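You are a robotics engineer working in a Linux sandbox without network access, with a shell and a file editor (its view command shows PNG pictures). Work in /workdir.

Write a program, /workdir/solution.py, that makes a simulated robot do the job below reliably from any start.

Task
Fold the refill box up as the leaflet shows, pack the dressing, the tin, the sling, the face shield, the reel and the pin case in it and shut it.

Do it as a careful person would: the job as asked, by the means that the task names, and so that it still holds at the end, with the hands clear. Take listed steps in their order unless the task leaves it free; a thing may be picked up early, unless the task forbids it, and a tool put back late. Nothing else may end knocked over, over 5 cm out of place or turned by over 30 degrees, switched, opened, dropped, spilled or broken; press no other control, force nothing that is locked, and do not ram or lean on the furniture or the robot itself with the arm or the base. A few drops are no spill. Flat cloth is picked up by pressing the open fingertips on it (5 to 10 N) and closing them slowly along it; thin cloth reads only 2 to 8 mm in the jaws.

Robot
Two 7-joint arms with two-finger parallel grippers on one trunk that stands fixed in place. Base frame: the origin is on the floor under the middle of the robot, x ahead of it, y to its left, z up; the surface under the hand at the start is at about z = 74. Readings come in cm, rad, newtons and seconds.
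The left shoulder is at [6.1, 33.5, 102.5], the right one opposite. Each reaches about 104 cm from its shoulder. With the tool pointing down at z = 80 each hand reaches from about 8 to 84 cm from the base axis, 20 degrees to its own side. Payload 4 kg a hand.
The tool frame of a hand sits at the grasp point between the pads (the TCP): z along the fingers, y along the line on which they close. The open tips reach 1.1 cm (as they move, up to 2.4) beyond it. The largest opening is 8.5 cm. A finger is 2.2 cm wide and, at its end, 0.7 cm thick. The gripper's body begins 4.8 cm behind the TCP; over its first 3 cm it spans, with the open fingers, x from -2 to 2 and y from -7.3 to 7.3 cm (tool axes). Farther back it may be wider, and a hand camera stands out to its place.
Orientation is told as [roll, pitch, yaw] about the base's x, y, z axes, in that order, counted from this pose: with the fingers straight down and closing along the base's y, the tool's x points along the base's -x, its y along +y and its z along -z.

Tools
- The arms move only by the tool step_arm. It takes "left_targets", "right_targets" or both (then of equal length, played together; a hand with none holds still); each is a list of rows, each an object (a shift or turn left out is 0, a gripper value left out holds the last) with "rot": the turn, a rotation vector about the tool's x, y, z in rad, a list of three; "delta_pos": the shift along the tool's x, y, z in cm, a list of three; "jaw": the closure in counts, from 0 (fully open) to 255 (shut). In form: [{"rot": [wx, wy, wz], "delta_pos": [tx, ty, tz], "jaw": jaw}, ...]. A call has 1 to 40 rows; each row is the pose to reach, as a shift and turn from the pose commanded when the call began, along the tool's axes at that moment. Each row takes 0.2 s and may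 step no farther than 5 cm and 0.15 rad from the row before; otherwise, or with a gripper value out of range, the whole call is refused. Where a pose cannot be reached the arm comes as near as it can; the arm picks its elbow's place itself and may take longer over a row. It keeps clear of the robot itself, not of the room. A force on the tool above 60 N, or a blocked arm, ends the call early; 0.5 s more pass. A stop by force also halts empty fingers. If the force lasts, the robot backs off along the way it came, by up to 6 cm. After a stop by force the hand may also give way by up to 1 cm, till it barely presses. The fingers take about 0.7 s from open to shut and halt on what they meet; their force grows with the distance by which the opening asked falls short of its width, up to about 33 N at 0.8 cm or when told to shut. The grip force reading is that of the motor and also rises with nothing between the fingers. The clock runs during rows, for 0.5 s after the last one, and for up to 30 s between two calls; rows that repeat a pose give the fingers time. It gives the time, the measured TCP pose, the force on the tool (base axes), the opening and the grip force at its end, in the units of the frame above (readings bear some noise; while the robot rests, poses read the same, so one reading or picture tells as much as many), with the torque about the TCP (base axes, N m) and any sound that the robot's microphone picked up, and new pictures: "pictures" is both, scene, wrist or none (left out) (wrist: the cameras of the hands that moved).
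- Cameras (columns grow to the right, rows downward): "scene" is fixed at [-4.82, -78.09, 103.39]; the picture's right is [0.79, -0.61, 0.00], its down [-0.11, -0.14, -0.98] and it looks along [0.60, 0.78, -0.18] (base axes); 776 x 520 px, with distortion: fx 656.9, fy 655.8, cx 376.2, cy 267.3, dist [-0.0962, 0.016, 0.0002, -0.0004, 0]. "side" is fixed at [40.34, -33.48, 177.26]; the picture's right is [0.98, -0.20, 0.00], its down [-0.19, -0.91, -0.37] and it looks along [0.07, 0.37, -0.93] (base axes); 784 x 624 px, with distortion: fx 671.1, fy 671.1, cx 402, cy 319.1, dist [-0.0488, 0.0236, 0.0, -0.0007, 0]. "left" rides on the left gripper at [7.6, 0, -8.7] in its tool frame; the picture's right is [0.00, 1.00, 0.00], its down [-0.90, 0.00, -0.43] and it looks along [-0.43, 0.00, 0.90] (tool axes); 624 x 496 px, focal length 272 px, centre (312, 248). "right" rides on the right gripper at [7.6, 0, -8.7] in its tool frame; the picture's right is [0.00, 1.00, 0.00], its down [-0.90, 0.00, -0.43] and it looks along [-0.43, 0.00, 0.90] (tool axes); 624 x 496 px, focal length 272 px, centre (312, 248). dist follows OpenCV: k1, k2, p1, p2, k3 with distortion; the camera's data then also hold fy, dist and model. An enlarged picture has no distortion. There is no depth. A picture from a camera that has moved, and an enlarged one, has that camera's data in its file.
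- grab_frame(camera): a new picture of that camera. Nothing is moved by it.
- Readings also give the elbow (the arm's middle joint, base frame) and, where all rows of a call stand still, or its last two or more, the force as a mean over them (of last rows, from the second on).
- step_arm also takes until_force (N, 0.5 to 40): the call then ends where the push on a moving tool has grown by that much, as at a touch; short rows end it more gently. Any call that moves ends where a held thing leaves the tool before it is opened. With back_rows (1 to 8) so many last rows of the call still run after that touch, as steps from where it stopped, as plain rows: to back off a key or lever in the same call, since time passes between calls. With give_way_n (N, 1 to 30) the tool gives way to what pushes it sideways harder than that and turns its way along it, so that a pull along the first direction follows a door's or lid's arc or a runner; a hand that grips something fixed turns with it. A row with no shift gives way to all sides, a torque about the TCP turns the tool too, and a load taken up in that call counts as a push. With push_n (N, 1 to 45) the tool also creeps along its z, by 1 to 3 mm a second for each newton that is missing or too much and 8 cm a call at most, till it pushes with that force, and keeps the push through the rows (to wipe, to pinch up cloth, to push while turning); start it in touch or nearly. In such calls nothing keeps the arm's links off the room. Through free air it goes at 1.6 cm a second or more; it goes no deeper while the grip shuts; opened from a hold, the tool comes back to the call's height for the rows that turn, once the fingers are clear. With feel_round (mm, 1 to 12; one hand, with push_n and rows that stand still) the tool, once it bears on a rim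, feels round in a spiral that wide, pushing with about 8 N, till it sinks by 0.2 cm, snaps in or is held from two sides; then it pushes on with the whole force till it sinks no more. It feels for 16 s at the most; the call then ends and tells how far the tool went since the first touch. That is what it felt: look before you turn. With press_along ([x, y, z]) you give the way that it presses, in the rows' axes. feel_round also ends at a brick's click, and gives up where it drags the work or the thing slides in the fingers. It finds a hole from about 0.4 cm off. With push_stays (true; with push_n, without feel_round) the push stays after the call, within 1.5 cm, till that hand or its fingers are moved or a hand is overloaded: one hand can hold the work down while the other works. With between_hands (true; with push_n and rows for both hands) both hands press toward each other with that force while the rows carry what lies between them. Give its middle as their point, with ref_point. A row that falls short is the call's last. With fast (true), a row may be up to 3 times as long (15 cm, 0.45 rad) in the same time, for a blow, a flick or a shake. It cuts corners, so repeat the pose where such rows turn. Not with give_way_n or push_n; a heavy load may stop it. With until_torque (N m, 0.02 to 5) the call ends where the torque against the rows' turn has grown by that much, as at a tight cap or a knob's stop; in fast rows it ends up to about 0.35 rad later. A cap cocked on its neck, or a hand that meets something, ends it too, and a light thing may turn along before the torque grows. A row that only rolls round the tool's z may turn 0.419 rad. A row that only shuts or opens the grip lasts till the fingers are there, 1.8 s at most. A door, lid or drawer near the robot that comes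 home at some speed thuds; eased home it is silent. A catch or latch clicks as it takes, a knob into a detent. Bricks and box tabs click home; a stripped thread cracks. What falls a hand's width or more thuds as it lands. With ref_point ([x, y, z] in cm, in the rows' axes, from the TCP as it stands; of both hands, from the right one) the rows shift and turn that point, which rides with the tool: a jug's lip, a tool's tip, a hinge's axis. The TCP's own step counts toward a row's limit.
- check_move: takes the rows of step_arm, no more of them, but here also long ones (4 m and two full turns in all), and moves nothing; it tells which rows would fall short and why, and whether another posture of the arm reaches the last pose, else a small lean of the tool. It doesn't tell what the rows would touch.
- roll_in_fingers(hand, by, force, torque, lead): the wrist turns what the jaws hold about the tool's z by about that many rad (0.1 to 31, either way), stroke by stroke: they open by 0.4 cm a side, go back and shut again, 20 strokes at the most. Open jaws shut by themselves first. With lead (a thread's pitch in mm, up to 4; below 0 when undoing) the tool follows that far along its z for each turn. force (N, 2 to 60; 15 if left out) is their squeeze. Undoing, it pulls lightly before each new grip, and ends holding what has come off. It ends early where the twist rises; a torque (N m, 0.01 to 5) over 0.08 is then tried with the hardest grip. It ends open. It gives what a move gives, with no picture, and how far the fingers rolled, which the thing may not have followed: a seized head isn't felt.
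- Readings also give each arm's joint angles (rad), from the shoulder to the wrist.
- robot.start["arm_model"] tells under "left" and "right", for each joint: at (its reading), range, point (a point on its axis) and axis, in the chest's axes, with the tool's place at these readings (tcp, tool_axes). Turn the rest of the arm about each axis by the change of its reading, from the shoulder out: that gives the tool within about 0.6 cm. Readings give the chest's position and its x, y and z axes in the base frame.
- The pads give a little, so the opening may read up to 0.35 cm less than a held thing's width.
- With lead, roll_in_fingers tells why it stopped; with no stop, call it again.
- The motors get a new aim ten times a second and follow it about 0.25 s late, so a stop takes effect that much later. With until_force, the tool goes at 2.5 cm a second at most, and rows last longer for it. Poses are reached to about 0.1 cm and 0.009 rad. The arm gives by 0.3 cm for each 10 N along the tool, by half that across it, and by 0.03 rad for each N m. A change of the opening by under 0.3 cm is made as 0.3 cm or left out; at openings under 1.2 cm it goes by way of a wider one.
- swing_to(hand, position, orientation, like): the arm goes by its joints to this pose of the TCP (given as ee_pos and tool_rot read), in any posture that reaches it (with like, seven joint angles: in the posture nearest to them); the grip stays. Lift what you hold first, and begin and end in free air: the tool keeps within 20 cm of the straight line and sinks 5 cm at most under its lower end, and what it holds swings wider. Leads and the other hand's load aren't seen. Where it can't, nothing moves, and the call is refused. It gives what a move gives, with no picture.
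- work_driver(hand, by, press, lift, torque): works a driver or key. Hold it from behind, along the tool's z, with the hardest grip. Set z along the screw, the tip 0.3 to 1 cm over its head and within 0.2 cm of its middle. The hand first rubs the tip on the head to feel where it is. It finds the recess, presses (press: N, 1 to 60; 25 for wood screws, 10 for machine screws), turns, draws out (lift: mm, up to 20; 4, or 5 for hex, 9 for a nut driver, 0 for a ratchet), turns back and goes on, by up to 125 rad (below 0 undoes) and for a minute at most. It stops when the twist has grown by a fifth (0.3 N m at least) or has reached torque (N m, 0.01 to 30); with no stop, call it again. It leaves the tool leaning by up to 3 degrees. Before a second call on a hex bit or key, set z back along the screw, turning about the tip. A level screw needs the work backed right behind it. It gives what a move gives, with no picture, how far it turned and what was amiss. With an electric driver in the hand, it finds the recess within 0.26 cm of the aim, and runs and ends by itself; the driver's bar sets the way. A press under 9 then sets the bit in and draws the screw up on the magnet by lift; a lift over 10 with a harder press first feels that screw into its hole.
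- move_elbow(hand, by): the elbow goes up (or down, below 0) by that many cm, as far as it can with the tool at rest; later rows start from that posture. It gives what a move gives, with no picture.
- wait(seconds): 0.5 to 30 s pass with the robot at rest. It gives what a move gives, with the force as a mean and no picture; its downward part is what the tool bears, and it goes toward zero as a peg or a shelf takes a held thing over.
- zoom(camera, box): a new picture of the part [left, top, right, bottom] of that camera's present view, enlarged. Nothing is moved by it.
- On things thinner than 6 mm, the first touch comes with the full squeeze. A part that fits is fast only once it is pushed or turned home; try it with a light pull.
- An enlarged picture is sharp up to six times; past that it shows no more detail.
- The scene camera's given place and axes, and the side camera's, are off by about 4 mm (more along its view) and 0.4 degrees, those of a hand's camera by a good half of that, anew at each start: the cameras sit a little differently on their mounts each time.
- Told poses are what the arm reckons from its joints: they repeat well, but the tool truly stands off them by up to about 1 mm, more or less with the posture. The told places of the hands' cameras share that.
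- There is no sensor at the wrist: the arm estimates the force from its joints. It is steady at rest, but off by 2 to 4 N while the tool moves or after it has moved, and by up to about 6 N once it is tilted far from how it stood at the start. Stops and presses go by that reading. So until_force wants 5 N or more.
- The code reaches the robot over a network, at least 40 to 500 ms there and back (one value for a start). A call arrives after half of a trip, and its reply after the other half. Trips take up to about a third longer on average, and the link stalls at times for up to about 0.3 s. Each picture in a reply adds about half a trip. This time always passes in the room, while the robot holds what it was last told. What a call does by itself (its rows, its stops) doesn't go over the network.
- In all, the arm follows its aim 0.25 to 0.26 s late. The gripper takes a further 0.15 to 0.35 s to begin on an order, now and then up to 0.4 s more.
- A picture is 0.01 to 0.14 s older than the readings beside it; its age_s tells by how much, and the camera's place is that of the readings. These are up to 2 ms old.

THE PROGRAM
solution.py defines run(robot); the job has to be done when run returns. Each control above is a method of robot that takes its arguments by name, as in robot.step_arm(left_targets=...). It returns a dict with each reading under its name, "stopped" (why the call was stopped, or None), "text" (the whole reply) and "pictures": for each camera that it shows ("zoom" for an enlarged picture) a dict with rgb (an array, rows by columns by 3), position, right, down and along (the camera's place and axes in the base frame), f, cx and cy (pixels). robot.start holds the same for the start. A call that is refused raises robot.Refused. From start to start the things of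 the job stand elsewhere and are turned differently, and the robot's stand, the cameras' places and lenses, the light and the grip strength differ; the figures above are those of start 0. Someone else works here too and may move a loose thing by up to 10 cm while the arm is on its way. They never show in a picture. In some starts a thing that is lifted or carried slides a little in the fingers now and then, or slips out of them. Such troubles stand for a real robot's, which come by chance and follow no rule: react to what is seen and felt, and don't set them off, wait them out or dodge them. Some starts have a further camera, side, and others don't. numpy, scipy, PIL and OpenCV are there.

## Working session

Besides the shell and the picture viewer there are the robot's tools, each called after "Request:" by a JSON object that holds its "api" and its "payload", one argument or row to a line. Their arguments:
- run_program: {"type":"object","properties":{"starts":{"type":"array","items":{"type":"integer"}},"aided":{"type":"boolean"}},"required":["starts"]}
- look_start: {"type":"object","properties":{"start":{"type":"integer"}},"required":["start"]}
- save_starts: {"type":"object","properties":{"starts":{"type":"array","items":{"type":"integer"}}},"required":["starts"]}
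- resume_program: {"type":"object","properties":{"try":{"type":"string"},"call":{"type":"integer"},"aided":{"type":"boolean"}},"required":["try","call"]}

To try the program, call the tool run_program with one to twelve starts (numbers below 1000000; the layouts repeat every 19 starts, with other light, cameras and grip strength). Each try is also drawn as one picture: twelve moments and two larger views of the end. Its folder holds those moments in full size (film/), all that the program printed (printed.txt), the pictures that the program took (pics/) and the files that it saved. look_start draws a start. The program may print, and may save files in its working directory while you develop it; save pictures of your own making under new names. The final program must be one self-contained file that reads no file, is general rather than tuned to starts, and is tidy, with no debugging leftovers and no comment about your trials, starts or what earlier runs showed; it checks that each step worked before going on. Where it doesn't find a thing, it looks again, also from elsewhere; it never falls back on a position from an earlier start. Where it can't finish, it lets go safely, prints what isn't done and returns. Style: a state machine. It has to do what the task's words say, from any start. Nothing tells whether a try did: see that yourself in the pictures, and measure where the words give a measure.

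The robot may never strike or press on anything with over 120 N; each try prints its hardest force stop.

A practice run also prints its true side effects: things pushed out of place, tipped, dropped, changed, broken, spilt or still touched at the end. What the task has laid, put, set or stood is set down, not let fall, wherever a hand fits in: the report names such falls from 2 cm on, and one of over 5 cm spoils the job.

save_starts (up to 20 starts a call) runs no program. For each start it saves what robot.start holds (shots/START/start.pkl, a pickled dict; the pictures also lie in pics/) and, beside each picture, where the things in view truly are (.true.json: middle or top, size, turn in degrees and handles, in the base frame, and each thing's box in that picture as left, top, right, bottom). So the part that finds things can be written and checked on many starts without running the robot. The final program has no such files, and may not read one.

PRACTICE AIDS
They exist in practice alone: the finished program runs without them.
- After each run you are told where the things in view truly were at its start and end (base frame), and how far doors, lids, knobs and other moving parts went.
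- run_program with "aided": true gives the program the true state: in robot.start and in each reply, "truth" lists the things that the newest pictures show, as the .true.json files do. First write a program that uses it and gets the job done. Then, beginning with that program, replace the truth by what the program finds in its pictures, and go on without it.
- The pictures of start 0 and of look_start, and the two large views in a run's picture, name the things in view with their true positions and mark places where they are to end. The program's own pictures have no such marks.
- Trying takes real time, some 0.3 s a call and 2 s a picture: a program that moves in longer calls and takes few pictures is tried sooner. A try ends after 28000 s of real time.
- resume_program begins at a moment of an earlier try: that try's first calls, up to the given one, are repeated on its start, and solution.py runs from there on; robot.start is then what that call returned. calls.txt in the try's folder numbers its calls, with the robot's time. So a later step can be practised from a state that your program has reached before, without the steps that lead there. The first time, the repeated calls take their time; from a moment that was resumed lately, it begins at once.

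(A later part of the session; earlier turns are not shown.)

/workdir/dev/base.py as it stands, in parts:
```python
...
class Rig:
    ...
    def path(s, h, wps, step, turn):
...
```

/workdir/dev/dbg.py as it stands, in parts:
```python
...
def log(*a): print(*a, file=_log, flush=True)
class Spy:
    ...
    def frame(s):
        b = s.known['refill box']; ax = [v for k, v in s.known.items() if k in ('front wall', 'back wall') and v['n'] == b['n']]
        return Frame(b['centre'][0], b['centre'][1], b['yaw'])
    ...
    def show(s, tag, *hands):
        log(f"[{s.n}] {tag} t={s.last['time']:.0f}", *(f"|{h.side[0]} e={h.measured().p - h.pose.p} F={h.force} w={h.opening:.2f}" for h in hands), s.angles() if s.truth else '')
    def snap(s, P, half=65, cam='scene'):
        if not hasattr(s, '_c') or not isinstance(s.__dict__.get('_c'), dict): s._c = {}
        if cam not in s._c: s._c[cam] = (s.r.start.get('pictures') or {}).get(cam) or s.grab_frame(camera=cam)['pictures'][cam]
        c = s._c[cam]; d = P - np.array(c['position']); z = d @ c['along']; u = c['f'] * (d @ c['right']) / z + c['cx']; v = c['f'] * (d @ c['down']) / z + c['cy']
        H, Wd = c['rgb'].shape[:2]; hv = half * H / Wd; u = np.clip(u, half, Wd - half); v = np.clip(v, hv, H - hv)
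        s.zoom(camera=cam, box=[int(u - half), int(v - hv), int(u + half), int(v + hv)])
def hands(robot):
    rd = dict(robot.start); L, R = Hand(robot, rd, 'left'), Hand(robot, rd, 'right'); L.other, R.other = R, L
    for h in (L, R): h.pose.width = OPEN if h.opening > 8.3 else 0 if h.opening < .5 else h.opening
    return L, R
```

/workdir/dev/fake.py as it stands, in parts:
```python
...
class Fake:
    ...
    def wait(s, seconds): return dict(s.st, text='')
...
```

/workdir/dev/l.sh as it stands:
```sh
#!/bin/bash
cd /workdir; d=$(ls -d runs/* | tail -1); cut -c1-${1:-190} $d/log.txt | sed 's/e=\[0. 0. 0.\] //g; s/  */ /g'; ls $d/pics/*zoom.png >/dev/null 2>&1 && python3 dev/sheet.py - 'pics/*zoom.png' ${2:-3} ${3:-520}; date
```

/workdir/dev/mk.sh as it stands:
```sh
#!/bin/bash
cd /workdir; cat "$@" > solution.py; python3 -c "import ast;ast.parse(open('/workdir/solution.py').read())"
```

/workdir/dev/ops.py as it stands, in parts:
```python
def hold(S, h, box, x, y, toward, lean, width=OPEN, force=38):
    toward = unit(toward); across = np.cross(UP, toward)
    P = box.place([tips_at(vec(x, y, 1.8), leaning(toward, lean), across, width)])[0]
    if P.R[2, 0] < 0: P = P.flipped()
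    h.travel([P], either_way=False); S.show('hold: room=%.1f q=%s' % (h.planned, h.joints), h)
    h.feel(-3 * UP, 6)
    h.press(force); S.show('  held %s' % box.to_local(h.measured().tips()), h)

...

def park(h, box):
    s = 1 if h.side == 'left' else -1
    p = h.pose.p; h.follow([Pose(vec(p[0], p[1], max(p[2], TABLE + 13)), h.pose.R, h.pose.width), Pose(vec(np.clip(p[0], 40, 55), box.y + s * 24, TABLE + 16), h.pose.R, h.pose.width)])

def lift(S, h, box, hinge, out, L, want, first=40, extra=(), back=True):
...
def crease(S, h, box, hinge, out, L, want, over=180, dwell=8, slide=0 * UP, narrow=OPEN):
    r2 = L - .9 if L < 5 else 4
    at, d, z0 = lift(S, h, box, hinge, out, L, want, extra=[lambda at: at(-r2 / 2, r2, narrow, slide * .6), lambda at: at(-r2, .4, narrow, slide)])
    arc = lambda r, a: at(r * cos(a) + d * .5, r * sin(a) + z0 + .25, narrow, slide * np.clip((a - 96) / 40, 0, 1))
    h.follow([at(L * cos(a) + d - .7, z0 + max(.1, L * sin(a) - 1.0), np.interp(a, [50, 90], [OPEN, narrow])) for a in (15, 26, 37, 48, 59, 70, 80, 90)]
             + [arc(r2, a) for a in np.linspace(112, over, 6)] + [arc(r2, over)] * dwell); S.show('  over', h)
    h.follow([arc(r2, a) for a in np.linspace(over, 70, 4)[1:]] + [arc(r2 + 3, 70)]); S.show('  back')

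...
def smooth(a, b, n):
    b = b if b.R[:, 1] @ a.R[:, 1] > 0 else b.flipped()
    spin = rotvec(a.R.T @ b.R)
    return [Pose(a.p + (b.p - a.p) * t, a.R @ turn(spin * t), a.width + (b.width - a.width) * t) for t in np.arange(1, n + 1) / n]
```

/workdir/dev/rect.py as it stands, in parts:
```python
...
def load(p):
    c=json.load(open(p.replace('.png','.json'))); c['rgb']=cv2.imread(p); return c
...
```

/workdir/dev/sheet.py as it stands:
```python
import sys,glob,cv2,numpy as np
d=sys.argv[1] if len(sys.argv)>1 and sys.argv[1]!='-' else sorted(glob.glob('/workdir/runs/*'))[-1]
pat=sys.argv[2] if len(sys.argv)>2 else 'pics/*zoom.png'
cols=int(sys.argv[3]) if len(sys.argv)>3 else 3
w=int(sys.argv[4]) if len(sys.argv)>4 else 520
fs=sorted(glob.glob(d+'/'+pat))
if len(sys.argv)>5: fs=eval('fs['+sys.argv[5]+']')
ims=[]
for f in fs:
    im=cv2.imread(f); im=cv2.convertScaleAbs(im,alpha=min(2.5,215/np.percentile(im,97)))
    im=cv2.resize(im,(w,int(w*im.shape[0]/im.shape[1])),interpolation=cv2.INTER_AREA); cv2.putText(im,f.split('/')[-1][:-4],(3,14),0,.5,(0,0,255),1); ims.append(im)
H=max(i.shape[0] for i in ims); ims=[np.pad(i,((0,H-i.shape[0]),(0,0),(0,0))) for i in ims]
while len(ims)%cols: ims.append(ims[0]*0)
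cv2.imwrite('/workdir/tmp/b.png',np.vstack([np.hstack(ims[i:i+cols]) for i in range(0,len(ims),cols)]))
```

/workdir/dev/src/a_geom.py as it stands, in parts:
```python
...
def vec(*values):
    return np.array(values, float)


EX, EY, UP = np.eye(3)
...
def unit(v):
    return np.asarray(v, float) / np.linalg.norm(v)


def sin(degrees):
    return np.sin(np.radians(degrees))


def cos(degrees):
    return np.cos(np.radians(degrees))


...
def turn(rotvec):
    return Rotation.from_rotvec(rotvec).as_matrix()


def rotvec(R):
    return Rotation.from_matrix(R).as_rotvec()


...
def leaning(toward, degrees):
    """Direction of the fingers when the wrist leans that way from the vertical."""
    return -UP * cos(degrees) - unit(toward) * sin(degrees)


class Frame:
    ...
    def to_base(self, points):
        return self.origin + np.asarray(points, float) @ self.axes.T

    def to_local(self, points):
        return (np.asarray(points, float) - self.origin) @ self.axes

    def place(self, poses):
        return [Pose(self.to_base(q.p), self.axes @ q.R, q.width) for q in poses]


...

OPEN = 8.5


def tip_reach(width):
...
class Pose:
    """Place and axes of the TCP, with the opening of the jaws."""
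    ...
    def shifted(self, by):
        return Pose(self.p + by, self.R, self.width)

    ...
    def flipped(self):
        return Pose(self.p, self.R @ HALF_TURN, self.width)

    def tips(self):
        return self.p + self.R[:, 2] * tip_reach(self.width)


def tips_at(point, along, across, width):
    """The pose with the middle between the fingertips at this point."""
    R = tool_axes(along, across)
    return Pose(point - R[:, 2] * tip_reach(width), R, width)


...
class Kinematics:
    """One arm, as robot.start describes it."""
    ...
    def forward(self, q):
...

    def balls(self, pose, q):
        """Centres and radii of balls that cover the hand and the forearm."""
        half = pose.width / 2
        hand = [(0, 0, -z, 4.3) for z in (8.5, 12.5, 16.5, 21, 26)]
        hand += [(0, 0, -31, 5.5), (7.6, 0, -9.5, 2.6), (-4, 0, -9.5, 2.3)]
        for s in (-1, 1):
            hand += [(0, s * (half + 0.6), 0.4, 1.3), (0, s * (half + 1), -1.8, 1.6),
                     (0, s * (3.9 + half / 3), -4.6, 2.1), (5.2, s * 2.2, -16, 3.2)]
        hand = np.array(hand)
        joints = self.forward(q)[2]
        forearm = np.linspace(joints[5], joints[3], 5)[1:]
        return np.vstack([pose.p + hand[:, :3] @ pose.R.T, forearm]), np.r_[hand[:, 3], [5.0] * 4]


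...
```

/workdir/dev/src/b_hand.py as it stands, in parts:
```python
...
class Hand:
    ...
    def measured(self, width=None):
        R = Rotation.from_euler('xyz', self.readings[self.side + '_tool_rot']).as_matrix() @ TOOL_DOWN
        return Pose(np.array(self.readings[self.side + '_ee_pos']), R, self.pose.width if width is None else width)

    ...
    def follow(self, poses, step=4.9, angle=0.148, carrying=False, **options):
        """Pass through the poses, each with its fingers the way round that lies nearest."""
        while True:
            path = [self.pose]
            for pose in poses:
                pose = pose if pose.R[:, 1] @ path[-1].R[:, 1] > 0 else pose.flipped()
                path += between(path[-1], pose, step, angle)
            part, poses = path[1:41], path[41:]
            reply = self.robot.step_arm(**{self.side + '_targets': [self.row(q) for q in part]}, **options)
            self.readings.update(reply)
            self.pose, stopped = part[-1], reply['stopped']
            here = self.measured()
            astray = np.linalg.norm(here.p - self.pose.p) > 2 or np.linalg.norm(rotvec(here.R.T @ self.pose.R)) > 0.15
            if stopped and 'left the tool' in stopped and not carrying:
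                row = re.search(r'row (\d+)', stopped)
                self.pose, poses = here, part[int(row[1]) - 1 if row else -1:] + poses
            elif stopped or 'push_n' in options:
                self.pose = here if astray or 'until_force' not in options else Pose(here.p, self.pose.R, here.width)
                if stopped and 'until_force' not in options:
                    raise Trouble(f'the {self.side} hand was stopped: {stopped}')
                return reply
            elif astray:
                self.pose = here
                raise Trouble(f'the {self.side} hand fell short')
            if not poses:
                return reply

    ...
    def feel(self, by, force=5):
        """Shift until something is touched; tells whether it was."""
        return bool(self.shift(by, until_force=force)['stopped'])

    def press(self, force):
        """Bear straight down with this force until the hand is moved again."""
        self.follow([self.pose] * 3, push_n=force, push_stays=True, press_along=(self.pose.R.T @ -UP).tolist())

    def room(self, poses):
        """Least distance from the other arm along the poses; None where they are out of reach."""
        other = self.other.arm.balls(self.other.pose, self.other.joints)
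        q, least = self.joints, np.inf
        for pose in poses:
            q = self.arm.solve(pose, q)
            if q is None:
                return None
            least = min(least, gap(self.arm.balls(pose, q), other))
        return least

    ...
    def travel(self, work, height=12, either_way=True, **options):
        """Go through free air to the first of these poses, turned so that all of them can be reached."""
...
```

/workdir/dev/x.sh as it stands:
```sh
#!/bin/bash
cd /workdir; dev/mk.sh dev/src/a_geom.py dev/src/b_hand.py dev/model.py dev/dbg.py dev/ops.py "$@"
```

View /workdir/tmp/a.png

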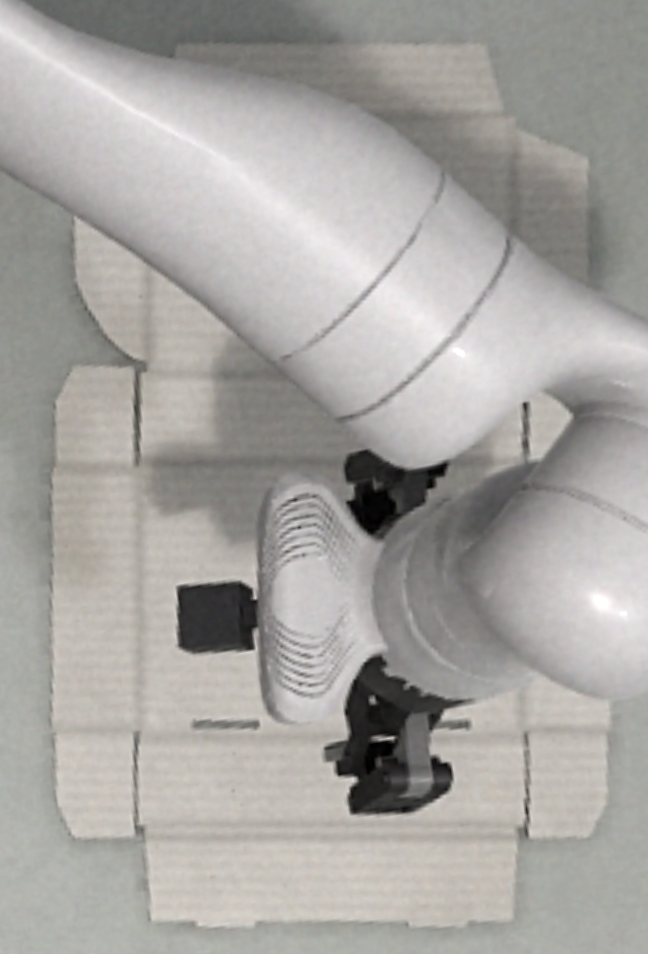

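Request:
{"api": "resume_program", "payload": {
  "try": "024_start10",
  "call": 108,
  "aided": true
}}

```text
start 10: the program ran to its end; ended at 285 s after 28 calls; force stops 0; side effects: rf lid is still touched; picture: runs/025_start10/film.png
truly, at the start (base frame, cm): refill box middle [51.7, 18.5, 74.1], turned -1.0 degrees; dressing middle [55.0, -10.3, 75.3], turned 68.0 degrees; refill box inside top [51.7, 18.7, 74.3], turned -1.0 degrees; tin middle [51.2, -18.8, 75.3], turned 61.0 degrees; sling middle [62.9, -13.7, 75.4], turned 71.0 degrees; face shield middle [70.8, -17.2, 75.3], turned 63.0 degrees; reel middle [59.1, -22.3, 75.2], turned 64.0 degrees; pin case middle [66.9, -25.8, 75.2], turned 67.0 degrees; refill box left front ear middle [38.5, 8.4, 74.1], turned to -0.0 degrees (shut 90.0, open 0.0); refill tray middle [61.0, -18.0, 74.6], turned 66.0 degrees; refill box front wall middle [51.6, 8.4, 74.1], turned to -0.0 degrees (shut 90.0, open 0.0); refill box left side middle [38.6, 18.7, 74.1], turned to 0.0 degrees (shut 90.0, open 0.0); refill box wall top middle [51.6, 5.6, 74.1], turned to -0.0 degrees (shut 90.0, open 0.0); refill box inner wall middle [51.5, 2.9, 74.1], turned to -0.0 degrees (shut 90.0, open 0.0); refill box left back ear middle [38.8, 28.7, 74.1], turned to 0.0 degrees (shut 90.0, open 0.0); refill box back wall middle [51.9, 28.6, 74.1], turned to -0.0 degrees (shut 90.0, open 0.0)
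truly, at the end (base frame, cm): refill box middle [50.9, 19.7, 74.2], turned -1.0 degrees; dressing middle [55.0, -10.3, 75.3], turned 68.0 degrees; refill box inside top [50.9, 19.9, 74.3], turned -1.0 degrees; tin middle [51.2, -18.8, 75.3], turned 61.0 degrees; sling middle [62.9, -13.7, 75.4], turned 71.0 degrees; face shield middle [70.8, -17.2, 75.3], turned 63.0 degrees; reel middle [59.1, -22.3, 75.2], turned 64.0 degrees; pin case middle [66.9, -25.8, 75.2], turned 67.0 degrees; refill box back wall middle [51.1, 29.8, 74.1], turned to -0.1 degrees (shut 90.0, open 0.0); refill box lid flap middle [51.3, 46.4, 76.2], turned to 95.2 degrees (shut 90.0, open 0.0); refill box lid middle [51.2, 39.4, 74.1], turned to 0.1 degrees (shut 90.0, open 0.0); refill box right back ear middle [59.0, 27.0, 76.7], turned to 88.2 degrees (shut 90.0, open 0.0); refill box left back ear middle [43.1, 27.2, 76.7], turned to 88.4 degrees (shut 90.0, open 0.0); refill box right lid wing middle [61.3, 39.6, 76.0], turned to 95.3 degrees (shut 90.0, open 0.0); refill box left lid wing middle [39.2, 39.9, 74.2], turned to 0.2 degrees (shut 90.0, open 0.0); refill box right side middle [61.6, 19.5, 76.6], turned to 88.7 degrees (shut 90.0, open 0.0)
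truly, parts that move: refill box left front ear turns from 90 (shut) to 0 (open) degrees: -0 at the start, -0 to 89.9 on the way, 89.9 at the end; refill box front wall turns from 90 (shut) to 0 (open) degrees: -0 at the start, -0 to 90 on the way, 89.5 at the end; refill box left side turns from 90 (shut) to 0 (open) degrees: 0 at the start, 0 to 88.6 on the way, 88.6 at the end; refill box wall top turns from 90 (shut) to 0 (open) degrees: -0 at the start, -0 to 81.7 on the way, 81.7 at the end; refill box inner wall turns from 90 (shut) to 0 (open) degrees: -0 at the start, -0 to 107.6 on the way, 97.4 at the end; refill box left back ear turns from 90 (shut) to 0 (open) degrees: 0 at the start, 0 to 88.4 on the way, 88.4 at the end; refill box back wall turns from 90 (shut) to 0 (open) degrees: -0 at the start, -0.1 to 1.5 on the way, -0.1 at the end; refill box right side turns from 90 (shut) to 0 (open) degrees: 91.6 at the start, 88.7 to 91.7 on the way, 88.7 at the end
```

```bash
cd /workdir && dev/l.sh 200 3 520 | sed 's/[LR][BF]E=[89][089]?* //g'
```

```text
[2] hold: room=1.6 q=[ 0.6 1.26 -0.67 0.91 0.34 0.63 0.62] t=227 |r e=[ 0.06 -0.03 -0.01] F=[0.1 1.4 0.2] w=5.04 FW=90? IW=97? LS=89? RLW=1 RS=90 WT=82? box=[50.4, 19.2, 74
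[4] held [ 0.22 15.16 0.92] t=230 |r F=[-3.5 -4.3 19.2] w=5.24 FW=90? IW=97? LS=89? RLW=1 RS=90 WT=82? box=[50.4, 19.4, 74.1],-1,0
[5] lift: room=1.7 q=[-0.02 0.95 0.26 1.31 -0.24 0.97 -1.24] t=236 |l e=[ 0.12 -0.18 0.15] F=[-0.6 0.5 1.2] w=8.52 FW=90? IW=97? LS=89? RLW=1 RS=89 WT=82? box=[50.5, 19.5,
[7] z0=-0.12 pre=1.02 e=-0.24 f=12.9 t=240 |l e=[0.78 0.07 0.18] F=[12.9 0.7 -1.5] w=8.56 FW=90? IW=97? LS=89? RLW=4 RS=89 WT=82? box=[50.6, 19.6, 74.2],0,0
[8] first t=241 |l e=[0.66 0.09 0.26] F=[9.5 0.6 0.9] w=8.56 FW=90? IW=97? LS=89? RLW=43 RS=89 WT=82? box=[50.6, 19.6, 74.2],0,0
[10] over t=249 |l e=[0.34 0.06 0.35] F=[ 1.9 -1.5 9.4] w=5.20 FW=90? IW=97? LS=89? RLW=172 RS=89 WT=82? box=[50.6, 19.6, 74.2],0,0
[11] back t=250 FW=90? IW=97? LS=89? RLW=96 RS=89 WT=82? box=[50.6, 19.6, 74.2],0,0
[12] lift: room=2.5 q=[-0.2 0.6 0.12 2.25 -0.39 0.24 -0.89] t=253 |l e=[-0.12 0.11 -0.28] F=[-0.1 -1. -0.6] w=8.52 FW=90? IW=97? LS=89? RLW=95 RS=89 WT=82? box=[50.6, 19.
[14] z0=-0.00 pre=1.02 e=-0.46 f=10.0 t=256 |l e=[-0.56 0.15 -0.07] F=[-10. 2. 1.] w=8.56 FW=90? IW=97? LS=89? RLW=95 RS=89 WT=82? box=[50.7, 19.7, 74.2],-1,0
[15] z0=-0.00 pre=1.26 e=-0.62 f=10.8 t=257 |l e=[-0.64 0.14 -0.07] F=[-10.8 3. 2.3] w=8.56 FW=90? IW=97? LS=89? RLW=95 RS=89 WT=82? box=[50.9, 19.7, 74.2],-1,0
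[16] first t=259 |l e=[-0.03 -0.02 0.01] F=[-0.6 -0.6 -1.4] w=8.52 FW=90? IW=97? LS=89? RLW=95 RS=89 WT=82? box=[50.9, 19.7, 74.2],-1,0
[18] over t=266 |l e=[-0.03 0.05 0.06] F=[-1.1 -1.3 0.9] w=5.04 FW=90? IW=97? LS=89? RLW=95 RS=89 WT=82? box=[50.9, 19.7, 74.2],-1,0
[19] back t=267 FW=90? IW=97? LS=89 RLW=95 RS=89? WT=82? box=[50.9, 19.7, 74.2],-1,0
[20] lift: room=1.4 q=[ 0.03 0.85 0.62 1.74 -0.72 0.83 -2.17] t=271 |l e=[-0. 0.05 0.02] F=[-1.1 0.2 -0.3] w=8.52 FW=90? IW=97? LS=89 RLW=95 RS=89? WT=82? box=[50.9, 19.
[22] z0=0.01 pre=1.10 e=-0.14 f=12.9 t=274 |l e=[0.11 0.96 0.09] F=[-0.9 12.9 -1. ] w=8.56 FW=90? IW=97? LS=89 LF=2 RLW=95 RS=89? WT=82? box=[50.9, 19.7, 74.2],-1,0
[23] first t=276 |l e=[0.08 0.81 0.25] F=[-1.2 11.6 2.7] w=8.56 FW=90? IW=97? LS=89? LF=44 RLW=95 RS=89 WT=82? box=[50.9, 19.7, 74.2],-1,0
[25] over t=282 |l e=[0.04 0.1 0.38] F=[-2.8 0.9 8.7] w=4.12 FW=90? IW=97? LS=89? LF=172 RLW=95 RS=89 WT=82? box=[50.9, 19.7, 74.2],-1,0
[26] back t=284 FW=90? IW=97? LS=89? LF=95 RLW=95 RS=89 WT=82? box=[50.9, 19.7, 74.2],-1,0
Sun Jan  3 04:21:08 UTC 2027
```

```bash
cd /workdir && python3 - <<'EOF'
s=open('dev/ops.py').read()
a=s.index("def hold("); b=s.index("def park(")
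s=s[:a]+'''def bear(S, h, force, zero, against=0 * UP):
    h.rest = h.pose
    inward = unit((h.arm.points[1] - h.pose.p) * vec(1, 1, 0))
    for share in (.6, 1, 1):
        lack = share * (force * UP + against) - (h.force - zero)
        if share == 1 and np.linalg.norm(lack) < 4: break
        h.follow([h.pose.shifted(-lack * vec(.055, .055, .032) + inward * lack[2] * .017)] * 2)
        S.show('   bear', h)

def hold(S, h, box, x, y, toward, lean, width=OPEN, force=36, z=0):
    toward = unit(toward); across = np.cross(UP, toward)
    P = box.place([tips_at(vec(x, y, z + 1.5 + 1.1 * sin(lean)), leaning(toward, lean), across, width)])[0]
    if P.R[2, 0] < 0: P = P.flipped()
    h.travel([P], either_way=False); S.show('hold: room=%.1f q=%s' % (h.planned, h.joints), h)
    zero = h.force
    h.feel(-3 * UP, 6); S.show('  touch %s' % box.to_local(h.measured().tips()), h)
    bear(S, h, force, zero)

def release(h, up=3):
    if getattr(h, 'rest', None):
        h.follow([h.rest, h.rest.shifted(up * UP)]); h.rest = None; return
    try: h.follow([h.pose.shifted(up * UP)])
    except Trouble as e: log(e)
    h.pose = h.measured()

'''+s[b:]
s+='''
def raise_lid(S, h, box):
    at, d, z0 = lift(S, h, box, vec(0, 12.56, 0), EY, 14.45, 10, first=45, back=False)
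'''
open('dev/ops.py','w').write(s)
EOF
cat > dev/e15.py <<'EOF'
def run(robot):
    S = Spy(robot); L, R = hands(S); box = S.frame()
    park(L, box); release(R)
    hold(S, R, S.frame(), 0, 15, vec(0, -1, 0), 34, width=5)
    crease(S, L, S.frame(), vec(-10.2, 21.8, 0), -EX, 4.1, 13, narrow=5)
    park(L, box); release(R)
    hold(S, R, S.frame(), 0, -1.5, vec(0, -1, 0), 22, width=6, force=25); box = S.frame()
    raise_lid(S, L, box)
    S.snap(box.to_base(vec(0, 15, 6)), 130)
EOF
dev/x.sh dev/e15.py; tail -3 runs/025_start10/calls.txt
```

```text
134 284.1 s step_arm
135 284.4 s grab_frame
136 285.0 s zoom
```

Request:
{"api": "resume_program", "payload": {
  "try": "025_start10",
  "call": 134,
  "aided": true
}}

```text
start 10: the program crashed; ended at 295 s after 7 calls; force stops 0; side effects: rf lid is still touched; picture: runs/026_start10/film.png
truly, at the start (base frame, cm): refill box middle [51.7, 18.5, 74.1], turned -1.0 degrees; dressing middle [55.0, -10.3, 75.3], turned 68.0 degrees; refill box inside top [51.7, 18.7, 74.3], turned -1.0 degrees; tin middle [51.2, -18.8, 75.3], turned 61.0 degrees; sling middle [62.9, -13.7, 75.4], turned 71.0 degrees; face shield middle [70.8, -17.2, 75.3], turned 63.0 degrees; reel middle [59.1, -22.3, 75.2], turned 64.0 degrees; pin case middle [66.9, -25.8, 75.2], turned 67.0 degrees; refill box left front ear middle [38.5, 8.4, 74.1], turned to -0.0 degrees (shut 90.0, open 0.0); refill tray middle [61.0, -18.0, 74.6], turned 66.0 degrees; refill box front wall middle [51.6, 8.4, 74.1], turned to -0.0 degrees (shut 90.0, open 0.0); refill box left side middle [38.6, 18.7, 74.1], turned to 0.0 degrees (shut 90.0, open 0.0); refill box wall top middle [51.6, 5.6, 74.1], turned to -0.0 degrees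 (shut 90.0, open 0.0); refill box inner wall middle [51.5, 2.9, 74.1], turned to -0.0 degrees (shut 90.0, open 0.0); refill box left back ear middle [38.8, 28.7, 74.1], turned to 0.0 degrees (shut 90.0, open 0.0); refill box back wall middle [51.9, 28.6, 74.1], turned to -0.0 degrees (shut 90.0, open 0.0)
truly, at the end (base frame, cm): refill box middle [50.8, 19.2, 74.1], turned -1.0 degrees; dressing middle [55.0, -10.3, 75.3], turned 68.0 degrees; refill box inside top [50.8, 19.4, 74.3], turned -1.0 degrees; tin middle [51.2, -18.8, 75.3], turned 61.0 degrees; sling middle [62.9, -13.7, 75.4], turned 71.0 degrees; face shield middle [70.8, -17.2, 75.3], turned 63.0 degrees; reel middle [59.1, -22.3, 75.2], turned 64.0 degrees; pin case middle [66.9, -25.8, 75.2], turned 67.0 degrees; refill box back wall middle [50.9, 29.3, 74.1], turned to -0.0 degrees (shut 90.0, open 0.0); refill box lid middle [51.1, 38.9, 74.1], turned to 0.0 degrees (shut 90.0, open 0.0); refill box left back ear middle [42.9, 26.7, 76.7], turned to 88.4 degrees (shut 90.0, open 0.0); refill box right back ear middle [58.8, 26.5, 76.7], turned to 88.2 degrees (shut 90.0, open 0.0); refill box right lid wing middle [61.1, 39.1, 76.0], turned to 95.3 degrees (shut 90.0, open 0.0); refill box lid flap middle [51.2, 45.9, 76.2], turned to 95.1 degrees (shut 90.0, open 0.0); refill box left lid wing middle [39.0, 39.4, 74.2], turned to 0.2 degrees (shut 90.0, open 0.0); refill box left side middle [40.1, 19.4, 76.6], turned to 88.7 degrees (shut 90.0, open 0.0)
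truly, parts that move: refill box left front ear turns from 90 (shut) to 0 (open) degrees: -0 at the start, -0 to -0 on the way, -0 at the end; refill box front wall turns from 90 (shut) to 0 (open) degrees: -0 at the start, -0 to 89.5 on the way, 89.5 at the end; refill box left side turns from 90 (shut) to 0 (open) degrees: 0 at the start, 0 to 88.7 on the way, 88.7 at the end; refill box wall top turns from 90 (shut) to 0 (open) degrees: -0 at the start, -0 to 81.7 on the way, 81.7 at the end; refill box inner wall turns from 90 (shut) to 0 (open) degrees: -0 at the start, -0 to 97.4 on the way, 97.4 at the end; refill box left back ear turns from 90 (shut) to 0 (open) degrees: 0 at the start, 0 to 88.4 on the way, 88.4 at the end; refill box back wall turns from 90 (shut) to 0 (open) degrees: -0 at the start, -0.1 to -0 on the way, -0 at the end; refill box right side turns from 90 (shut) to 0 (open) degrees: 90 at the start, 88.7 to 90 on the way, 88.7 at the end
Traceback (most recent call last):
  File "solution.py", line 455, in run
    hold(S, R, S.frame(), 0, 15, vec(0, -1, 0), 34, width=5)
    ~~~~^^^^^^^^^^^^^^^^^^^^^^^^^^^^^^^^^^^^^^^^^^^^^^^^^^^^
  File "solution.py", line 362, in hold
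    bear(S, h, force, zero)
    ~~~~^^^^^^^^^^^^^^^^^^^
  File "solution.py", line 352, in bear
    h.follow([h.pose.shifted(-lack * vec(.055, .055, .032) + inward * lack[2] * .017)] * 2)
    ~~~~~~~~^^^^^^^^^^^^^^^^^^^^^^^^^^^^^^^^^^^^^^^^^^^^^^^^^^^^^^^^^^^^^^^^^^^^^^^^^^^^^^^
  File "solution.py", line 241, in follow
    raise Trouble(f'the {self.side} hand fell short')
<run_path>.Trouble: the right hand fell short
```

```bash
cd /workdir && dev/l.sh 220 3 520 | sed 's/[LR][BF]E=[89][089]?* //g; s/\(FW\|IW\|WT\|LS\|RS\)=[0-9]*?* //g'
```

```text
the right hand fell short
[3] hold: room=1.5 q=[ 0.6 1.27 -0.66 0.88 0.32 0.65 0.65] t=289 |r e=[ 0.04 0.09 -0.11] F=[ 0.6 -0.1 2.2] w=4.96 LF=95 RLW=95 box=[50.8, 19.2, 74.2],-1,0
[4] touch [ 0.01 15.05 1.01] t=291 |r F=[0.8 0.2 3.1] w=4.96 LF=95 RLW=95 box=[50.9, 19.3, 74.2],-1,0
[5] bear t=292 |r e=[0.03 0.16 0.66] F=[2.3 2.2 7.1] w=4.96 LF=95 RLW=95 box=[50.8, 19.2, 74.1],-1,0
[6] bear t=293 |r e=[0.19 0.45 1.62] F=[ 2.6 3.5 14.8] w=5.04 LF=95 RLW=95 box=[50.8, 19.2, 74.1],-1,0
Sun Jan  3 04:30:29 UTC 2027
```

```bash
cd /workdir && cat > tmp/fit.py <<'EOF'
import re,glob,pickle,sys,numpy as np
sys.path.insert(0,'/workdir'); exec(open('dev/src/a_geom.py').read())
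np.set_printoptions(precision=2,suppress=True,linewidth=200)
st=pickle.load(open('shots/10/start.pkl','rb')); K={'l':Kinematics(st,'left'),'r':Kinematics(st,'right')}
A=lambda s:np.array(s.split(),float)
D=[]
for f in sorted(glob.glob('runs/0[12][0-9]_start10/log.txt'))[4:]:
    cur=None
    for l in open(f):
        m=re.search(r'\|(\w) e=\[(.*?)\] F=\[(.*?)\]',l)
        if not m: continue
        q=re.search(r'q=\[(.*?)\]',l)
        if q: cur=(m[1],A(q[1]),A(m[3]),'lift' in l); continue
        if cur and m[1]==cur[0] and ('z0=' in l or 'bear' in l): D.append((cur[0],cur[1],A(m[2]),A(m[3])-cur[2],cur[3]))
rows=[];rhs=[]
for s,q,e,F,lift in D:
    p,R,pts,ax=K[s].forward(q); c=p+R[:,2]*1.3+(R[:,1]*4.25*np.sign(R[:,1]@F) if lift else 0)
    J=np.cross(ax,p-pts).T; Jc=np.cross(ax,c-pts).T
    rows.append(J*(Jc.T@F)); rhs.append(e)
M=np.vstack(rows); b=np.concatenate(rhs)
for G in (np.eye(7), np.array([[1,0]]*4+[[0,1]]*3)):
    k,_=optimize.nnls(M@G,b); print(len(D),k*1e5, np.std(M@G@k-b), np.std(b))
for r,e in list(zip(rows,rhs))[::2]+[(rows[-1],rhs[-1])]: print(e, r@G@k)
EOF
python3 tmp/fit.py
```

```text
31 [     0.68      1.26      0.99      0.71      5.51      3.35 103078.12] 0.09146406502617276 0.45276836313713387
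31 [1.11 2.49] 0.09978056513125494 0.45276836313713387
[ 0.12 -0.66 -0.08] [ 0.08 -0.74 -0.22]
[ 0.05 -0.46  0.05] [ 0.16 -0.54  0.25]
[0.04 0.69 0.02] [0.09 0.79 0.01]
[ 0.04  0.43 -0.04] [-0.09  0.43 -0.01]
[-0.82  0.11 -0.17] [-0.62  0.08 -0.18]
[-0.9   0.13 -0.19] [-0.75  0.11 -0.21]
[ 0.2 -0.9 -0.1] [ 0.12 -0.99 -0.25]
[ 0.11 -0.45  0.12] [ 0.09 -0.55  0.17]
[ 0.08  0.76 -0.07] [-0.04  0.66 -0.11]
[ 0.08 -0.66 -0.1 ] [ 0.1  -0.71 -0.16]
[ 0.04 -0.76 -0.08] [ 0.09 -0.66 -0.12]
[-0.75 -0.03 -0.08] [-0.7   0.06 -0.14]
[0.8  0.1  0.26] [0.72 0.01 0.33]
[-0.56  0.15 -0.07] [-0.57 -0.02 -0.15]
[0.11 0.96 0.09] [0.01 0.93 0.08]
[0.19 0.45 1.62] [0.46 0.6  1.33]
[0.19 0.45 1.62] [0.46 0.6  1.33]
```

```bash
cd /workdir && python3 - <<'EOF'
s=open('dev/src/a_geom.py').read()
s=s.replace('''    def balls(self, pose, q):''','''    def give(self, q, force, point):
        """Shift and turn of the tool under a force that acts on it at a point."""
        p, _, points, axes = self.forward(q)
        bend = JOINT_GIVE * (np.cross(axes, point - points) @ force)
        return bend @ np.cross(axes, p - points), bend @ axes

    def balls(self, pose, q):''')
s=s.replace("OPEN = 8.5\n","OPEN = 8.5\nJOINT_GIVE = vec(1.1, 1.2, 1.1, 1.0, 2.8, 2.8, 2.8) * 1e-5     # rad per N cm\n")
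open('dev/src/a_geom.py','w').write(s)
s=open('dev/src/b_hand.py').read()
s=s.replace("astray = np.linalg.norm(here.p - self.pose.p) > 2 or np.linalg.norm(rotvec(here.R.T @ self.pose.R)) > 0.15",
"""slack = 1.5 + 0.15 * np.linalg.norm(self.force)
            astray = max(np.linalg.norm(here.p - self.pose.p), 15 * np.linalg.norm(rotvec(here.R.T @ self.pose.R))) > slack""")
a=s.index("    def press(self"); b=s.index("    def room(self")
s=s[:a]+'''    def against(self, pose, force, point):
        """The pose to command so that the tool keeps this one while a force acts on it at a point."""
        shift, spin = self.arm.give(self.joints, force, point)
        return Pose(pose.p - shift, turn(-spin) @ pose.R, pose.width)

'''+s[b:]
open('dev/src/b_hand.py','w').write(s)
s=open('dev/ops.py').read()
a=s.index("def bear("); b=s.index("def hold(")
s=s[:a]+'''def bear(S, h, force, zero, against=0 * UP, point=None):
    h.rest = h.pose; point = h.pose.tips() if point is None else point
    for i in range(3):
        lack = force * UP + against - (h.force - zero)
        if np.linalg.norm(lack) < 4: break
        h.follow(smooth(h.pose, h.against(h.pose, lack, point), 3))
        S.show('   bear', h)

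'''+s[b:]
open('dev/ops.py','w').write(s)
EOF
dev/x.sh dev/e15.py
```

```text
(no output)
```

Request:
{"api": "resume_program", "payload": {
  "try": "025_start10",
  "call": 134,
  "aided": true
}}

```text
start 10: the program crashed; ended at 294 s after 5 calls; force stops 0; side effects: rf lid is still touched; picture: runs/027_start10/film.png
truly, at the start (base frame, cm): refill box middle [51.7, 18.5, 74.1], turned -1.0 degrees; dressing middle [55.0, -10.3, 75.3], turned 68.0 degrees; refill box inside top [51.7, 18.7, 74.3], turned -1.0 degrees; tin middle [51.2, -18.8, 75.3], turned 61.0 degrees; sling middle [62.9, -13.7, 75.4], turned 71.0 degrees; face shield middle [70.8, -17.2, 75.3], turned 63.0 degrees; reel middle [59.1, -22.3, 75.2], turned 64.0 degrees; pin case middle [66.9, -25.8, 75.2], turned 67.0 degrees; refill box left front ear middle [38.5, 8.4, 74.1], turned to -0.0 degrees (shut 90.0, open 0.0); refill tray middle [61.0, -18.0, 74.6], turned 66.0 degrees; refill box front wall middle [51.6, 8.4, 74.1], turned to -0.0 degrees (shut 90.0, open 0.0); refill box left side middle [38.6, 18.7, 74.1], turned to 0.0 degrees (shut 90.0, open 0.0); refill box wall top middle [51.6, 5.6, 74.1], turned to -0.0 degrees (shut 90.0, open 0.0); refill box inner wall middle [51.5, 2.9, 74.1], turned to -0.0 degrees (shut 90.0, open 0.0); refill box left back ear middle [38.8, 28.7, 74.1], turned to 0.0 degrees (shut 90.0, open 0.0); refill box back wall middle [51.9, 28.6, 74.1], turned to -0.0 degrees (shut 90.0, open 0.0)
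truly, at the end (base frame, cm): refill box middle [50.9, 19.1, 74.1], turned -1.0 degrees; dressing middle [55.0, -10.3, 75.3], turned 68.0 degrees; refill box inside top [50.9, 19.3, 74.3], turned -1.0 degrees; tin middle [51.2, -18.8, 75.3], turned 61.0 degrees; sling middle [62.9, -13.7, 75.4], turned 71.0 degrees; face shield middle [70.8, -17.2, 75.3], turned 63.0 degrees; reel middle [59.1, -22.3, 75.2], turned 64.0 degrees; pin case middle [66.9, -25.8, 75.2], turned 67.0 degrees; refill box back wall middle [51.1, 29.3, 74.2], turned to -0.0 degrees (shut 90.0, open 0.0); refill box lid middle [51.2, 38.9, 74.1], turned to 0.0 degrees (shut 90.0, open 0.0); refill box left back ear middle [43.1, 26.7, 76.7], turned to 88.4 degrees (shut 90.0, open 0.0); refill box right back ear middle [59.0, 26.4, 76.7], turned to 88.2 degrees (shut 90.0, open 0.0); refill box right lid wing middle [61.3, 39.0, 76.0], turned to 95.3 degrees (shut 90.0, open 0.0); refill box lid flap middle [51.4, 45.8, 76.2], turned to 95.1 degrees (shut 90.0, open 0.0); refill box left lid wing middle [39.2, 39.4, 74.2], turned to 0.2 degrees (shut 90.0, open 0.0); refill box left side middle [40.2, 19.3, 76.6], turned to 88.7 degrees (shut 90.0, open 0.0)
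truly, parts that move: refill box left front ear turns from 90 (shut) to 0 (open) degrees: -0 at the start, -0 to -0 on the way, -0 at the end; refill box front wall turns from 90 (shut) to 0 (open) degrees: -0 at the start, -0 to -0 on the way, -0 at the end; refill box left side turns from 90 (shut) to 0 (open) degrees: 0 at the start, 0 to 88.7 on the way, 88.7 at the end; refill box wall top turns from 90 (shut) to 0 (open) degrees: -0 at the start, -0 to -0 on the way, -0 at the end; refill box inner wall turns from 90 (shut) to 0 (open) degrees: -0 at the start, -0 to -0 on the way, -0 at the end; refill box left back ear turns from 90 (shut) to 0 (open) degrees: 0 at the start, 0 to 88.4 on the way, 88.4 at the end; refill box back wall turns from 90 (shut) to 0 (open) degrees: -0 at the start, -0.1 to -0 on the way, -0 at the end; refill box lid turns from 90 (shut) to 0 (open) degrees: 0.1 at the start, 0 to 0.1 on the way, 0 at the end
Traceback (most recent call last):
  File "solution.py", line 463, in run
    hold(S, R, S.frame(), 0, 15, vec(0, -1, 0), 34, width=5)
    ~~~~^^^^^^^^^^^^^^^^^^^^^^^^^^^^^^^^^^^^^^^^^^^^^^^^^^^^
  File "solution.py", line 370, in hold
    bear(S, h, force, zero)
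    ~~~~^^^^^^^^^^^^^^^^^^^
  File "solution.py", line 360, in bear
    h.follow(smooth(h.pose, h.against(h.pose, lack, point), 3))
    ~~~~~~~~^^^^^^^^^^^^^^^^^^^^^^^^^^^^^^^^^^^^^^^^^^^^^^^^^^^
  File "solution.py", line 245, in follow
    raise Trouble(f'the {self.side} hand was stopped: {stopped}')
<run_path>.Trouble: the right hand was stopped: stopped in row 3 (right hand): the arm was blocked; the commanded pose is now the measured one
```

```bash
cd /workdir && dev/l.sh 220 3 520 | sed 's/[LR][BF]E=[89][089]?* //g; s/\(FW\|IW\|WT\|LS\|RS\)=[0-9]*?* //g'
```

```text
the right hand fell short
[3] hold: room=1.5 q=[ 0.6 1.27 -0.66 0.89 0.32 0.64 0.64] t=290 |r e=[-0.09 -0.04 -0.29] F=[0.8 0.9 1.1] w=5.00 LF=95 RLW=95 box=[50.9, 19.3, 74.2],-1,0
[4] touch [-0.01 15.05 1.04] t=291 |r F=[0.3 0.1 2.8] w=5.00 LF=95 RLW=95 box=[51.0, 19.4, 74.2],-1,0
 (5 step_arm) stops so far: 1 / stopped in row 3 (right hand): the arm was blocked; the commanded pose is now the measured one
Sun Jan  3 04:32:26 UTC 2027
```

```bash
cd /workdir && python3 - <<'EOF'
s=open('dev/ops.py').read()
a=s.index("def bear("); b=s.index("def hold(")
s=s[:a]+'''def bear(S, h, force, zero, against=0 * UP, point=None):
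    h.rest = h.pose; point = h.pose.tips() if point is None else point
    want = force * UP + against
    way = -unit(h.arm.give(h.joints, want, point)[0])
    h.follow([h.pose] * 6, push_n=float(-want @ way), push_stays=True, press_along=(h.pose.R.T @ way).tolist())
    S.show('   bear %s' % way, h); h.zero = zero; h.point = point

'''+s[b:]
a=s.index("def release("); b=s.index("def park(")
s=s[:a]+'''def release(h, up=3):
    if getattr(h, 'rest', None):
        log('   release', h.force, h.measured().p - h.rest.p)
        here = h.measured(); h.pose = Pose(h.against(here, h.force - h.zero, h.point).p, h.rest.R, here.width)
        try: h.follow([Pose(here.p, h.rest.R, here.width), Pose(here.p + up * UP, h.rest.R, here.width)])
        except Trouble as e: log(e)
        log('   released', h.measured().p - h.pose.p); h.rest = None; h.pose = h.measured(); return
    try: h.follow([h.pose.shifted(up * UP)])
    except Trouble as e: log(e)
    h.pose = h.measured()

'''+s[b:]
s=s.replace("def hold(S, h, box, x, y, toward, lean, width=OPEN, force=36, z=0):","def hold(S, h, box, x, y, toward, lean, width=OPEN, force=36, z=0, against=0 * UP):").replace("    bear(S, h, force, zero)\n","    bear(S, h, force, zero, against)\n")
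open('dev/ops.py','w').write(s)
EOF
dev/x.sh dev/e15.py
```

```text
(no output)
```

Request:
{"api": "resume_program", "payload": {
  "try": "025_start10",
  "call": 134,
  "aided": true
}}

```text
start 10: the program ran to its end; ended at 331 s after 25 calls; force stops 0; side effects: rf is still touched; rf flap is still touched; picture: runs/028_start10/film.png
truly, at the start (base frame, cm): refill box middle [51.7, 18.5, 74.1], turned -1.0 degrees; dressing middle [55.0, -10.3, 75.3], turned 68.0 degrees; refill box inside top [51.7, 18.7, 74.3], turned -1.0 degrees; tin middle [51.2, -18.8, 75.3], turned 61.0 degrees; sling middle [62.9, -13.7, 75.4], turned 71.0 degrees; face shield middle [70.8, -17.2, 75.3], turned 63.0 degrees; reel middle [59.1, -22.3, 75.2], turned 64.0 degrees; pin case middle [66.9, -25.8, 75.2], turned 67.0 degrees; refill box left front ear middle [38.5, 8.4, 74.1], turned to -0.0 degrees (shut 90.0, open 0.0); refill tray middle [61.0, -18.0, 74.6], turned 66.0 degrees; refill box front wall middle [51.6, 8.4, 74.1], turned to -0.0 degrees (shut 90.0, open 0.0); refill box left side middle [38.6, 18.7, 74.1], turned to 0.0 degrees (shut 90.0, open 0.0); refill box wall top middle [51.6, 5.6, 74.1], turned to -0.0 degrees (shut 90.0, open 0.0); refill box inner wall middle [51.5, 2.9, 74.1], turned to -0.0 degrees (shut 90.0, open 0.0); refill box left back ear middle [38.8, 28.7, 74.1], turned to 0.0 degrees (shut 90.0, open 0.0); refill box back wall middle [51.9, 28.6, 74.1], turned to -0.0 degrees (shut 90.0, open 0.0)
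truly, at the end (base frame, cm): refill box middle [50.8, 18.3, 74.1], turned -2.0 degrees; dressing middle [55.0, -10.3, 75.3], turned 68.0 degrees; refill box inside top [50.9, 18.4, 74.3], turned -2.0 degrees; tin middle [51.2, -18.8, 75.3], turned 61.0 degrees; sling middle [62.9, -13.7, 75.4], turned 71.0 degrees; face shield middle [70.8, -17.2, 75.3], turned 63.0 degrees; reel middle [59.1, -22.3, 75.2], turned 64.0 degrees; pin case middle [66.9, -25.8, 75.2], turned 67.0 degrees; refill box lid flap middle [51.6, 39.3, 85.6], turned to 95.1 degrees (shut 90.0, open 0.0); refill box inner wall middle [50.6, 11.3, 76.7], turned to 97.3 degrees (shut 90.0, open 0.0); refill box front wall middle [50.6, 10.6, 76.6], turned to 89.5 degrees (shut 90.0, open 0.0); refill box wall top middle [50.6, 10.9, 79.1], turned to 81.8 degrees (shut 90.0, open 0.0); refill box lid middle [51.5, 35.8, 79.3], turned to 45.6 degrees (shut 90.0, open 0.0); refill box left side middle [40.1, 18.7, 76.6], turned to 88.7 degrees (shut 90.0, open 0.0); refill box right lid wing middle [61.5, 34.4, 80.8], turned to 95.3 degrees (shut 90.0, open 0.0); refill box right side middle [61.5, 17.9, 76.6], turned to 88.7 degrees (shut 90.0, open 0.0)
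truly, parts that move: refill box left front ear turns from 90 (shut) to 0 (open) degrees: -0 at the start, -0 to -0 on the way, -0 at the end; refill box front wall turns from 90 (shut) to 0 (open) degrees: -0 at the start, -0 to 89.5 on the way, 89.5 at the end; refill box left side turns from 90 (shut) to 0 (open) degrees: 0 at the start, 0 to 88.7 on the way, 88.7 at the end; refill box wall top turns from 90 (shut) to 0 (open) degrees: -0 at the start, -0 to 81.8 on the way, 81.8 at the end; refill box inner wall turns from 90 (shut) to 0 (open) degrees: -0 at the start, -0 to 97.3 on the way, 97.3 at the end; refill box left back ear turns from 90 (shut) to 0 (open) degrees: 0 at the start, 0 to 88.4 on the way, 88.4 at the end; refill box back wall turns from 90 (shut) to 0 (open) degrees: -0 at the start, -0.1 to -0 on the way, 0 at the end; refill box lid turns from 90 (shut) to 0 (open) degrees: 0.1 at the start, 0 to 45.6 on the way, 45.6 at the end
```

```bash
cd /workdir && dev/l.sh 220 3 520 | sed 's/[LR][BF]E=[89][089]?* //g; s/\(FW\|IW\|WT\|LS\|RS\)=[0-9]*?* //g'
```

```text
the right hand fell short
[3] hold: room=1.5 q=[ 0.6 1.26 -0.66 0.9 0.32 0.63 0.64] t=289 |r e=[-0.02 -0.09 -0.23] F=[0.5 0.2 1.1] w=5.00 LF=95 RLW=95 box=[50.9, 19.3, 74.2],-1,0
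[4] touch [ 0.02 14.96 1.04] t=291 |r F=[ 0.5 -0.3 1.8] w=5.00 LF=95 RLW=95 box=[51.0, 19.4, 74.2],-1,0
[5] bear [-0.27 -0.37 -0.89] t=293 |r F=[ 3.9 9. 24.3] w=5.24 LF=95 RLW=95 box=[51.0, 19.3, 74.1],-1,0
[6] lift: room=1.6 q=[-0.11 0.6 0.19 2.24 -0.46 0.28 -0.85] t=297 |l e=[-0.05 -0.01 -0.03] F=[-0.2 -0.8 -0.2] w=8.48 LF=95 RLW=95 box=[51.0, 19.2, 74.1],-1,0
[8] z0=0.02 pre=1.10 e=-0.36 f=13.5 t=300 |l e=[-0.75 -0.04 -0.12] F=[-13.5 -0.8 2. ] w=8.56 LF=95 RLW=95 box=[50.9, 19.0, 74.2],-2,0
[9] first t=301 |l e=[-0.67 -0.06 -0.09] F=[-13.4 0.2 2.2] w=8.56 LLW=38 LF=95 RLW=95 box=[51.0, 18.9, 74.2],-2,0
[11] over t=309 |l e=[ 0.15 -0. 0.33] F=[-1.3 -2.4 7.5] w=5.04 LLW=172 LF=95 RLW=95 box=[51.0, 18.9, 74.2],-2,0
[12] back t=310 LLW=95 LF=95 RLW=95 box=[51.0, 18.9, 74.2],-2,0
 release [ 3.9 4.8 31.4] [-0.08 -0.48 -0.19]
 (14 step_arm) stopped in row 2 (right hand): the held thing left the tool; the commanded pose is now the measured one
 released [ 0.06 -0.04 0.01]
[16] hold: room=9.2 q=[ 0.42 1.05 -0.58 1.28 0.33 0.65 0.62] t=316 |r e=[0.03 0.03 0.05] F=[0.1 0.4 1.4] w=6.00 LLW=95? LF=95? RLW=95? box=[51.0, 18.9, 74.2],-2,0
[17] touch [ 0. -1.4 0.83] t=318 |r F=[-0.4 -0.4 1.6] w=6.00 LLW=95? LF=95? RLW=95? box=[51.0, 19.0, 74.1],-2,0
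[18] bear [-0.33 -0.44 -0.83] t=320 |r F=[ 4.1 6.8 17.2] w=6.24 LLW=95? LF=95? RLW=95? box=[50.9, 18.8, 74.1],-2,0
[19] lift: room=8.2 q=[ 0.16 0.84 0.66 1.77 -0.76 0.84 -2.22] t=324 |l e=[ 0.06 0.13 -0.04] F=[-1.1 -1.1 -0.4] w=8.52 LLW=95 LF=95 RLW=95 box=[50.9, 18.8, 74.1],-2,0
[21] z0=-0.01 pre=0.85 e=-0.36 f=7.1 t=327 |l e=[0.04 0.49 0.03] F=[-1.8 7.2 -0.9] w=8.56 LLW=95 LF=95 RLW=95 box=[50.8, 18.5, 74.1],-2,0
[22] z0=-0.01 pre=1.19 e=-0.59 f=9.1 t=328 |l e=[0.03 0.6 0. ] F=[-0.7 9.1 0.2] w=8.56 LLW=95 LF=95 RLW=95 box=[50.8, 18.3, 74.1],-2,0
[23] first t=330 |l e=[0.05 0.39 0.19] F=[-2.9 6.1 4.5] w=8.56 LLW=95? L=46 LF=95 RLW=95 box=[50.8, 18.3, 74.1],-2,0
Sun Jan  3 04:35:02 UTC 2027
```

```bash
cd /workdir && python3 - <<'EOF'
s=open('dev/ops.py').read()
s=s.replace("way = -unit(h.arm.give(h.joints, want, point)[0])","way = -unit(h.arm.give(h.joints, force * UP, point)[0] * vec(.38, .38, 1) + h.arm.give(h.joints, against, point)[0] * .5)")
s+='''
def fork(box, bw, ld, r, lean, w=4, x=0):
    phi = bw + ld
    P = vec(x, 7.66 + 4.9 * cos(bw) + r * cos(phi) + .15 * sin(phi), .15 + 4.9 * sin(bw) + r * sin(phi) - .15 * cos(phi))
    along = leaning(EY, lean); upper = vec(0, -cos(lean), sin(lean))
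    s = np.sign(upper @ vec(0, -sin(phi), cos(phi)))
    Q = box.place([tips_at(P - 1.1 * upper * s, along, EX, w)])[0]
    return Q if Q.R[2, 0] > 0 else Q.flipped()
'''
open('dev/ops.py','w').write(s)
EOF
cat > dev/e16.py <<'EOF'
def run(robot):
    S = Spy(robot); L, R = hands(S); box = S.frame()
    L.follow([L.pose.shifted(vec(0, 7, 0)), L.pose.shifted(vec(0, 9, 4))]); S.show('off', L)
    release(R); R.shift(5 * UP)
    hold(S, R, S.frame(), 0, -6.5, vec(0, -1, 0), 45, width=4, force=12, z=5.0); box = S.frame()
    sn = lambda: S.snap(box.to_base(vec(0, 3, 8)), 110)
    P = [fork(box, 0, 10, 12.5, 55), fork(box, 15, 22, 12, 52), fork(box, 40, 25, 11, 45), fork(box, 65, 28, 10, 35), fork(box, 90, 30, 9, 30), fork(box, 90, 42, 9, 25), fork(box, 90, 55, 9, 20)]
    L.travel([P[0].shifted(box.axes @ vec(0, 4, .6))] + P, either_way=False); S.show('under', L)
    for q in P: L.follow([q], step=2); S.show(' p', L, R)
    sn(); release(R, 1); R.shift(vec(0, -8, 4))
    for ld in (65, 72, 76, 82, 88, 92):
        L.follow([fork(box, 90, ld, 9.5, 15)], step=1); S.show(' ld%d' % ld, L)
        if ld in (72, 82, 92): sn()
    L.shift(vec(0, 0, 2), step=.5); S.show('up2', L); L.shift(vec(0, 0, 12)); S.show('free', L); sn()
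    S.wait(seconds=5); L.shift(UP); S.show('later', L)
EOF
dev/x.sh dev/e16.py; tail -4 runs/028_start10/calls.txt
```

```text
156 328.4 s step_arm
157 330.2 s step_arm
158 330.6 s grab_frame
159 331.2 s zoom
```

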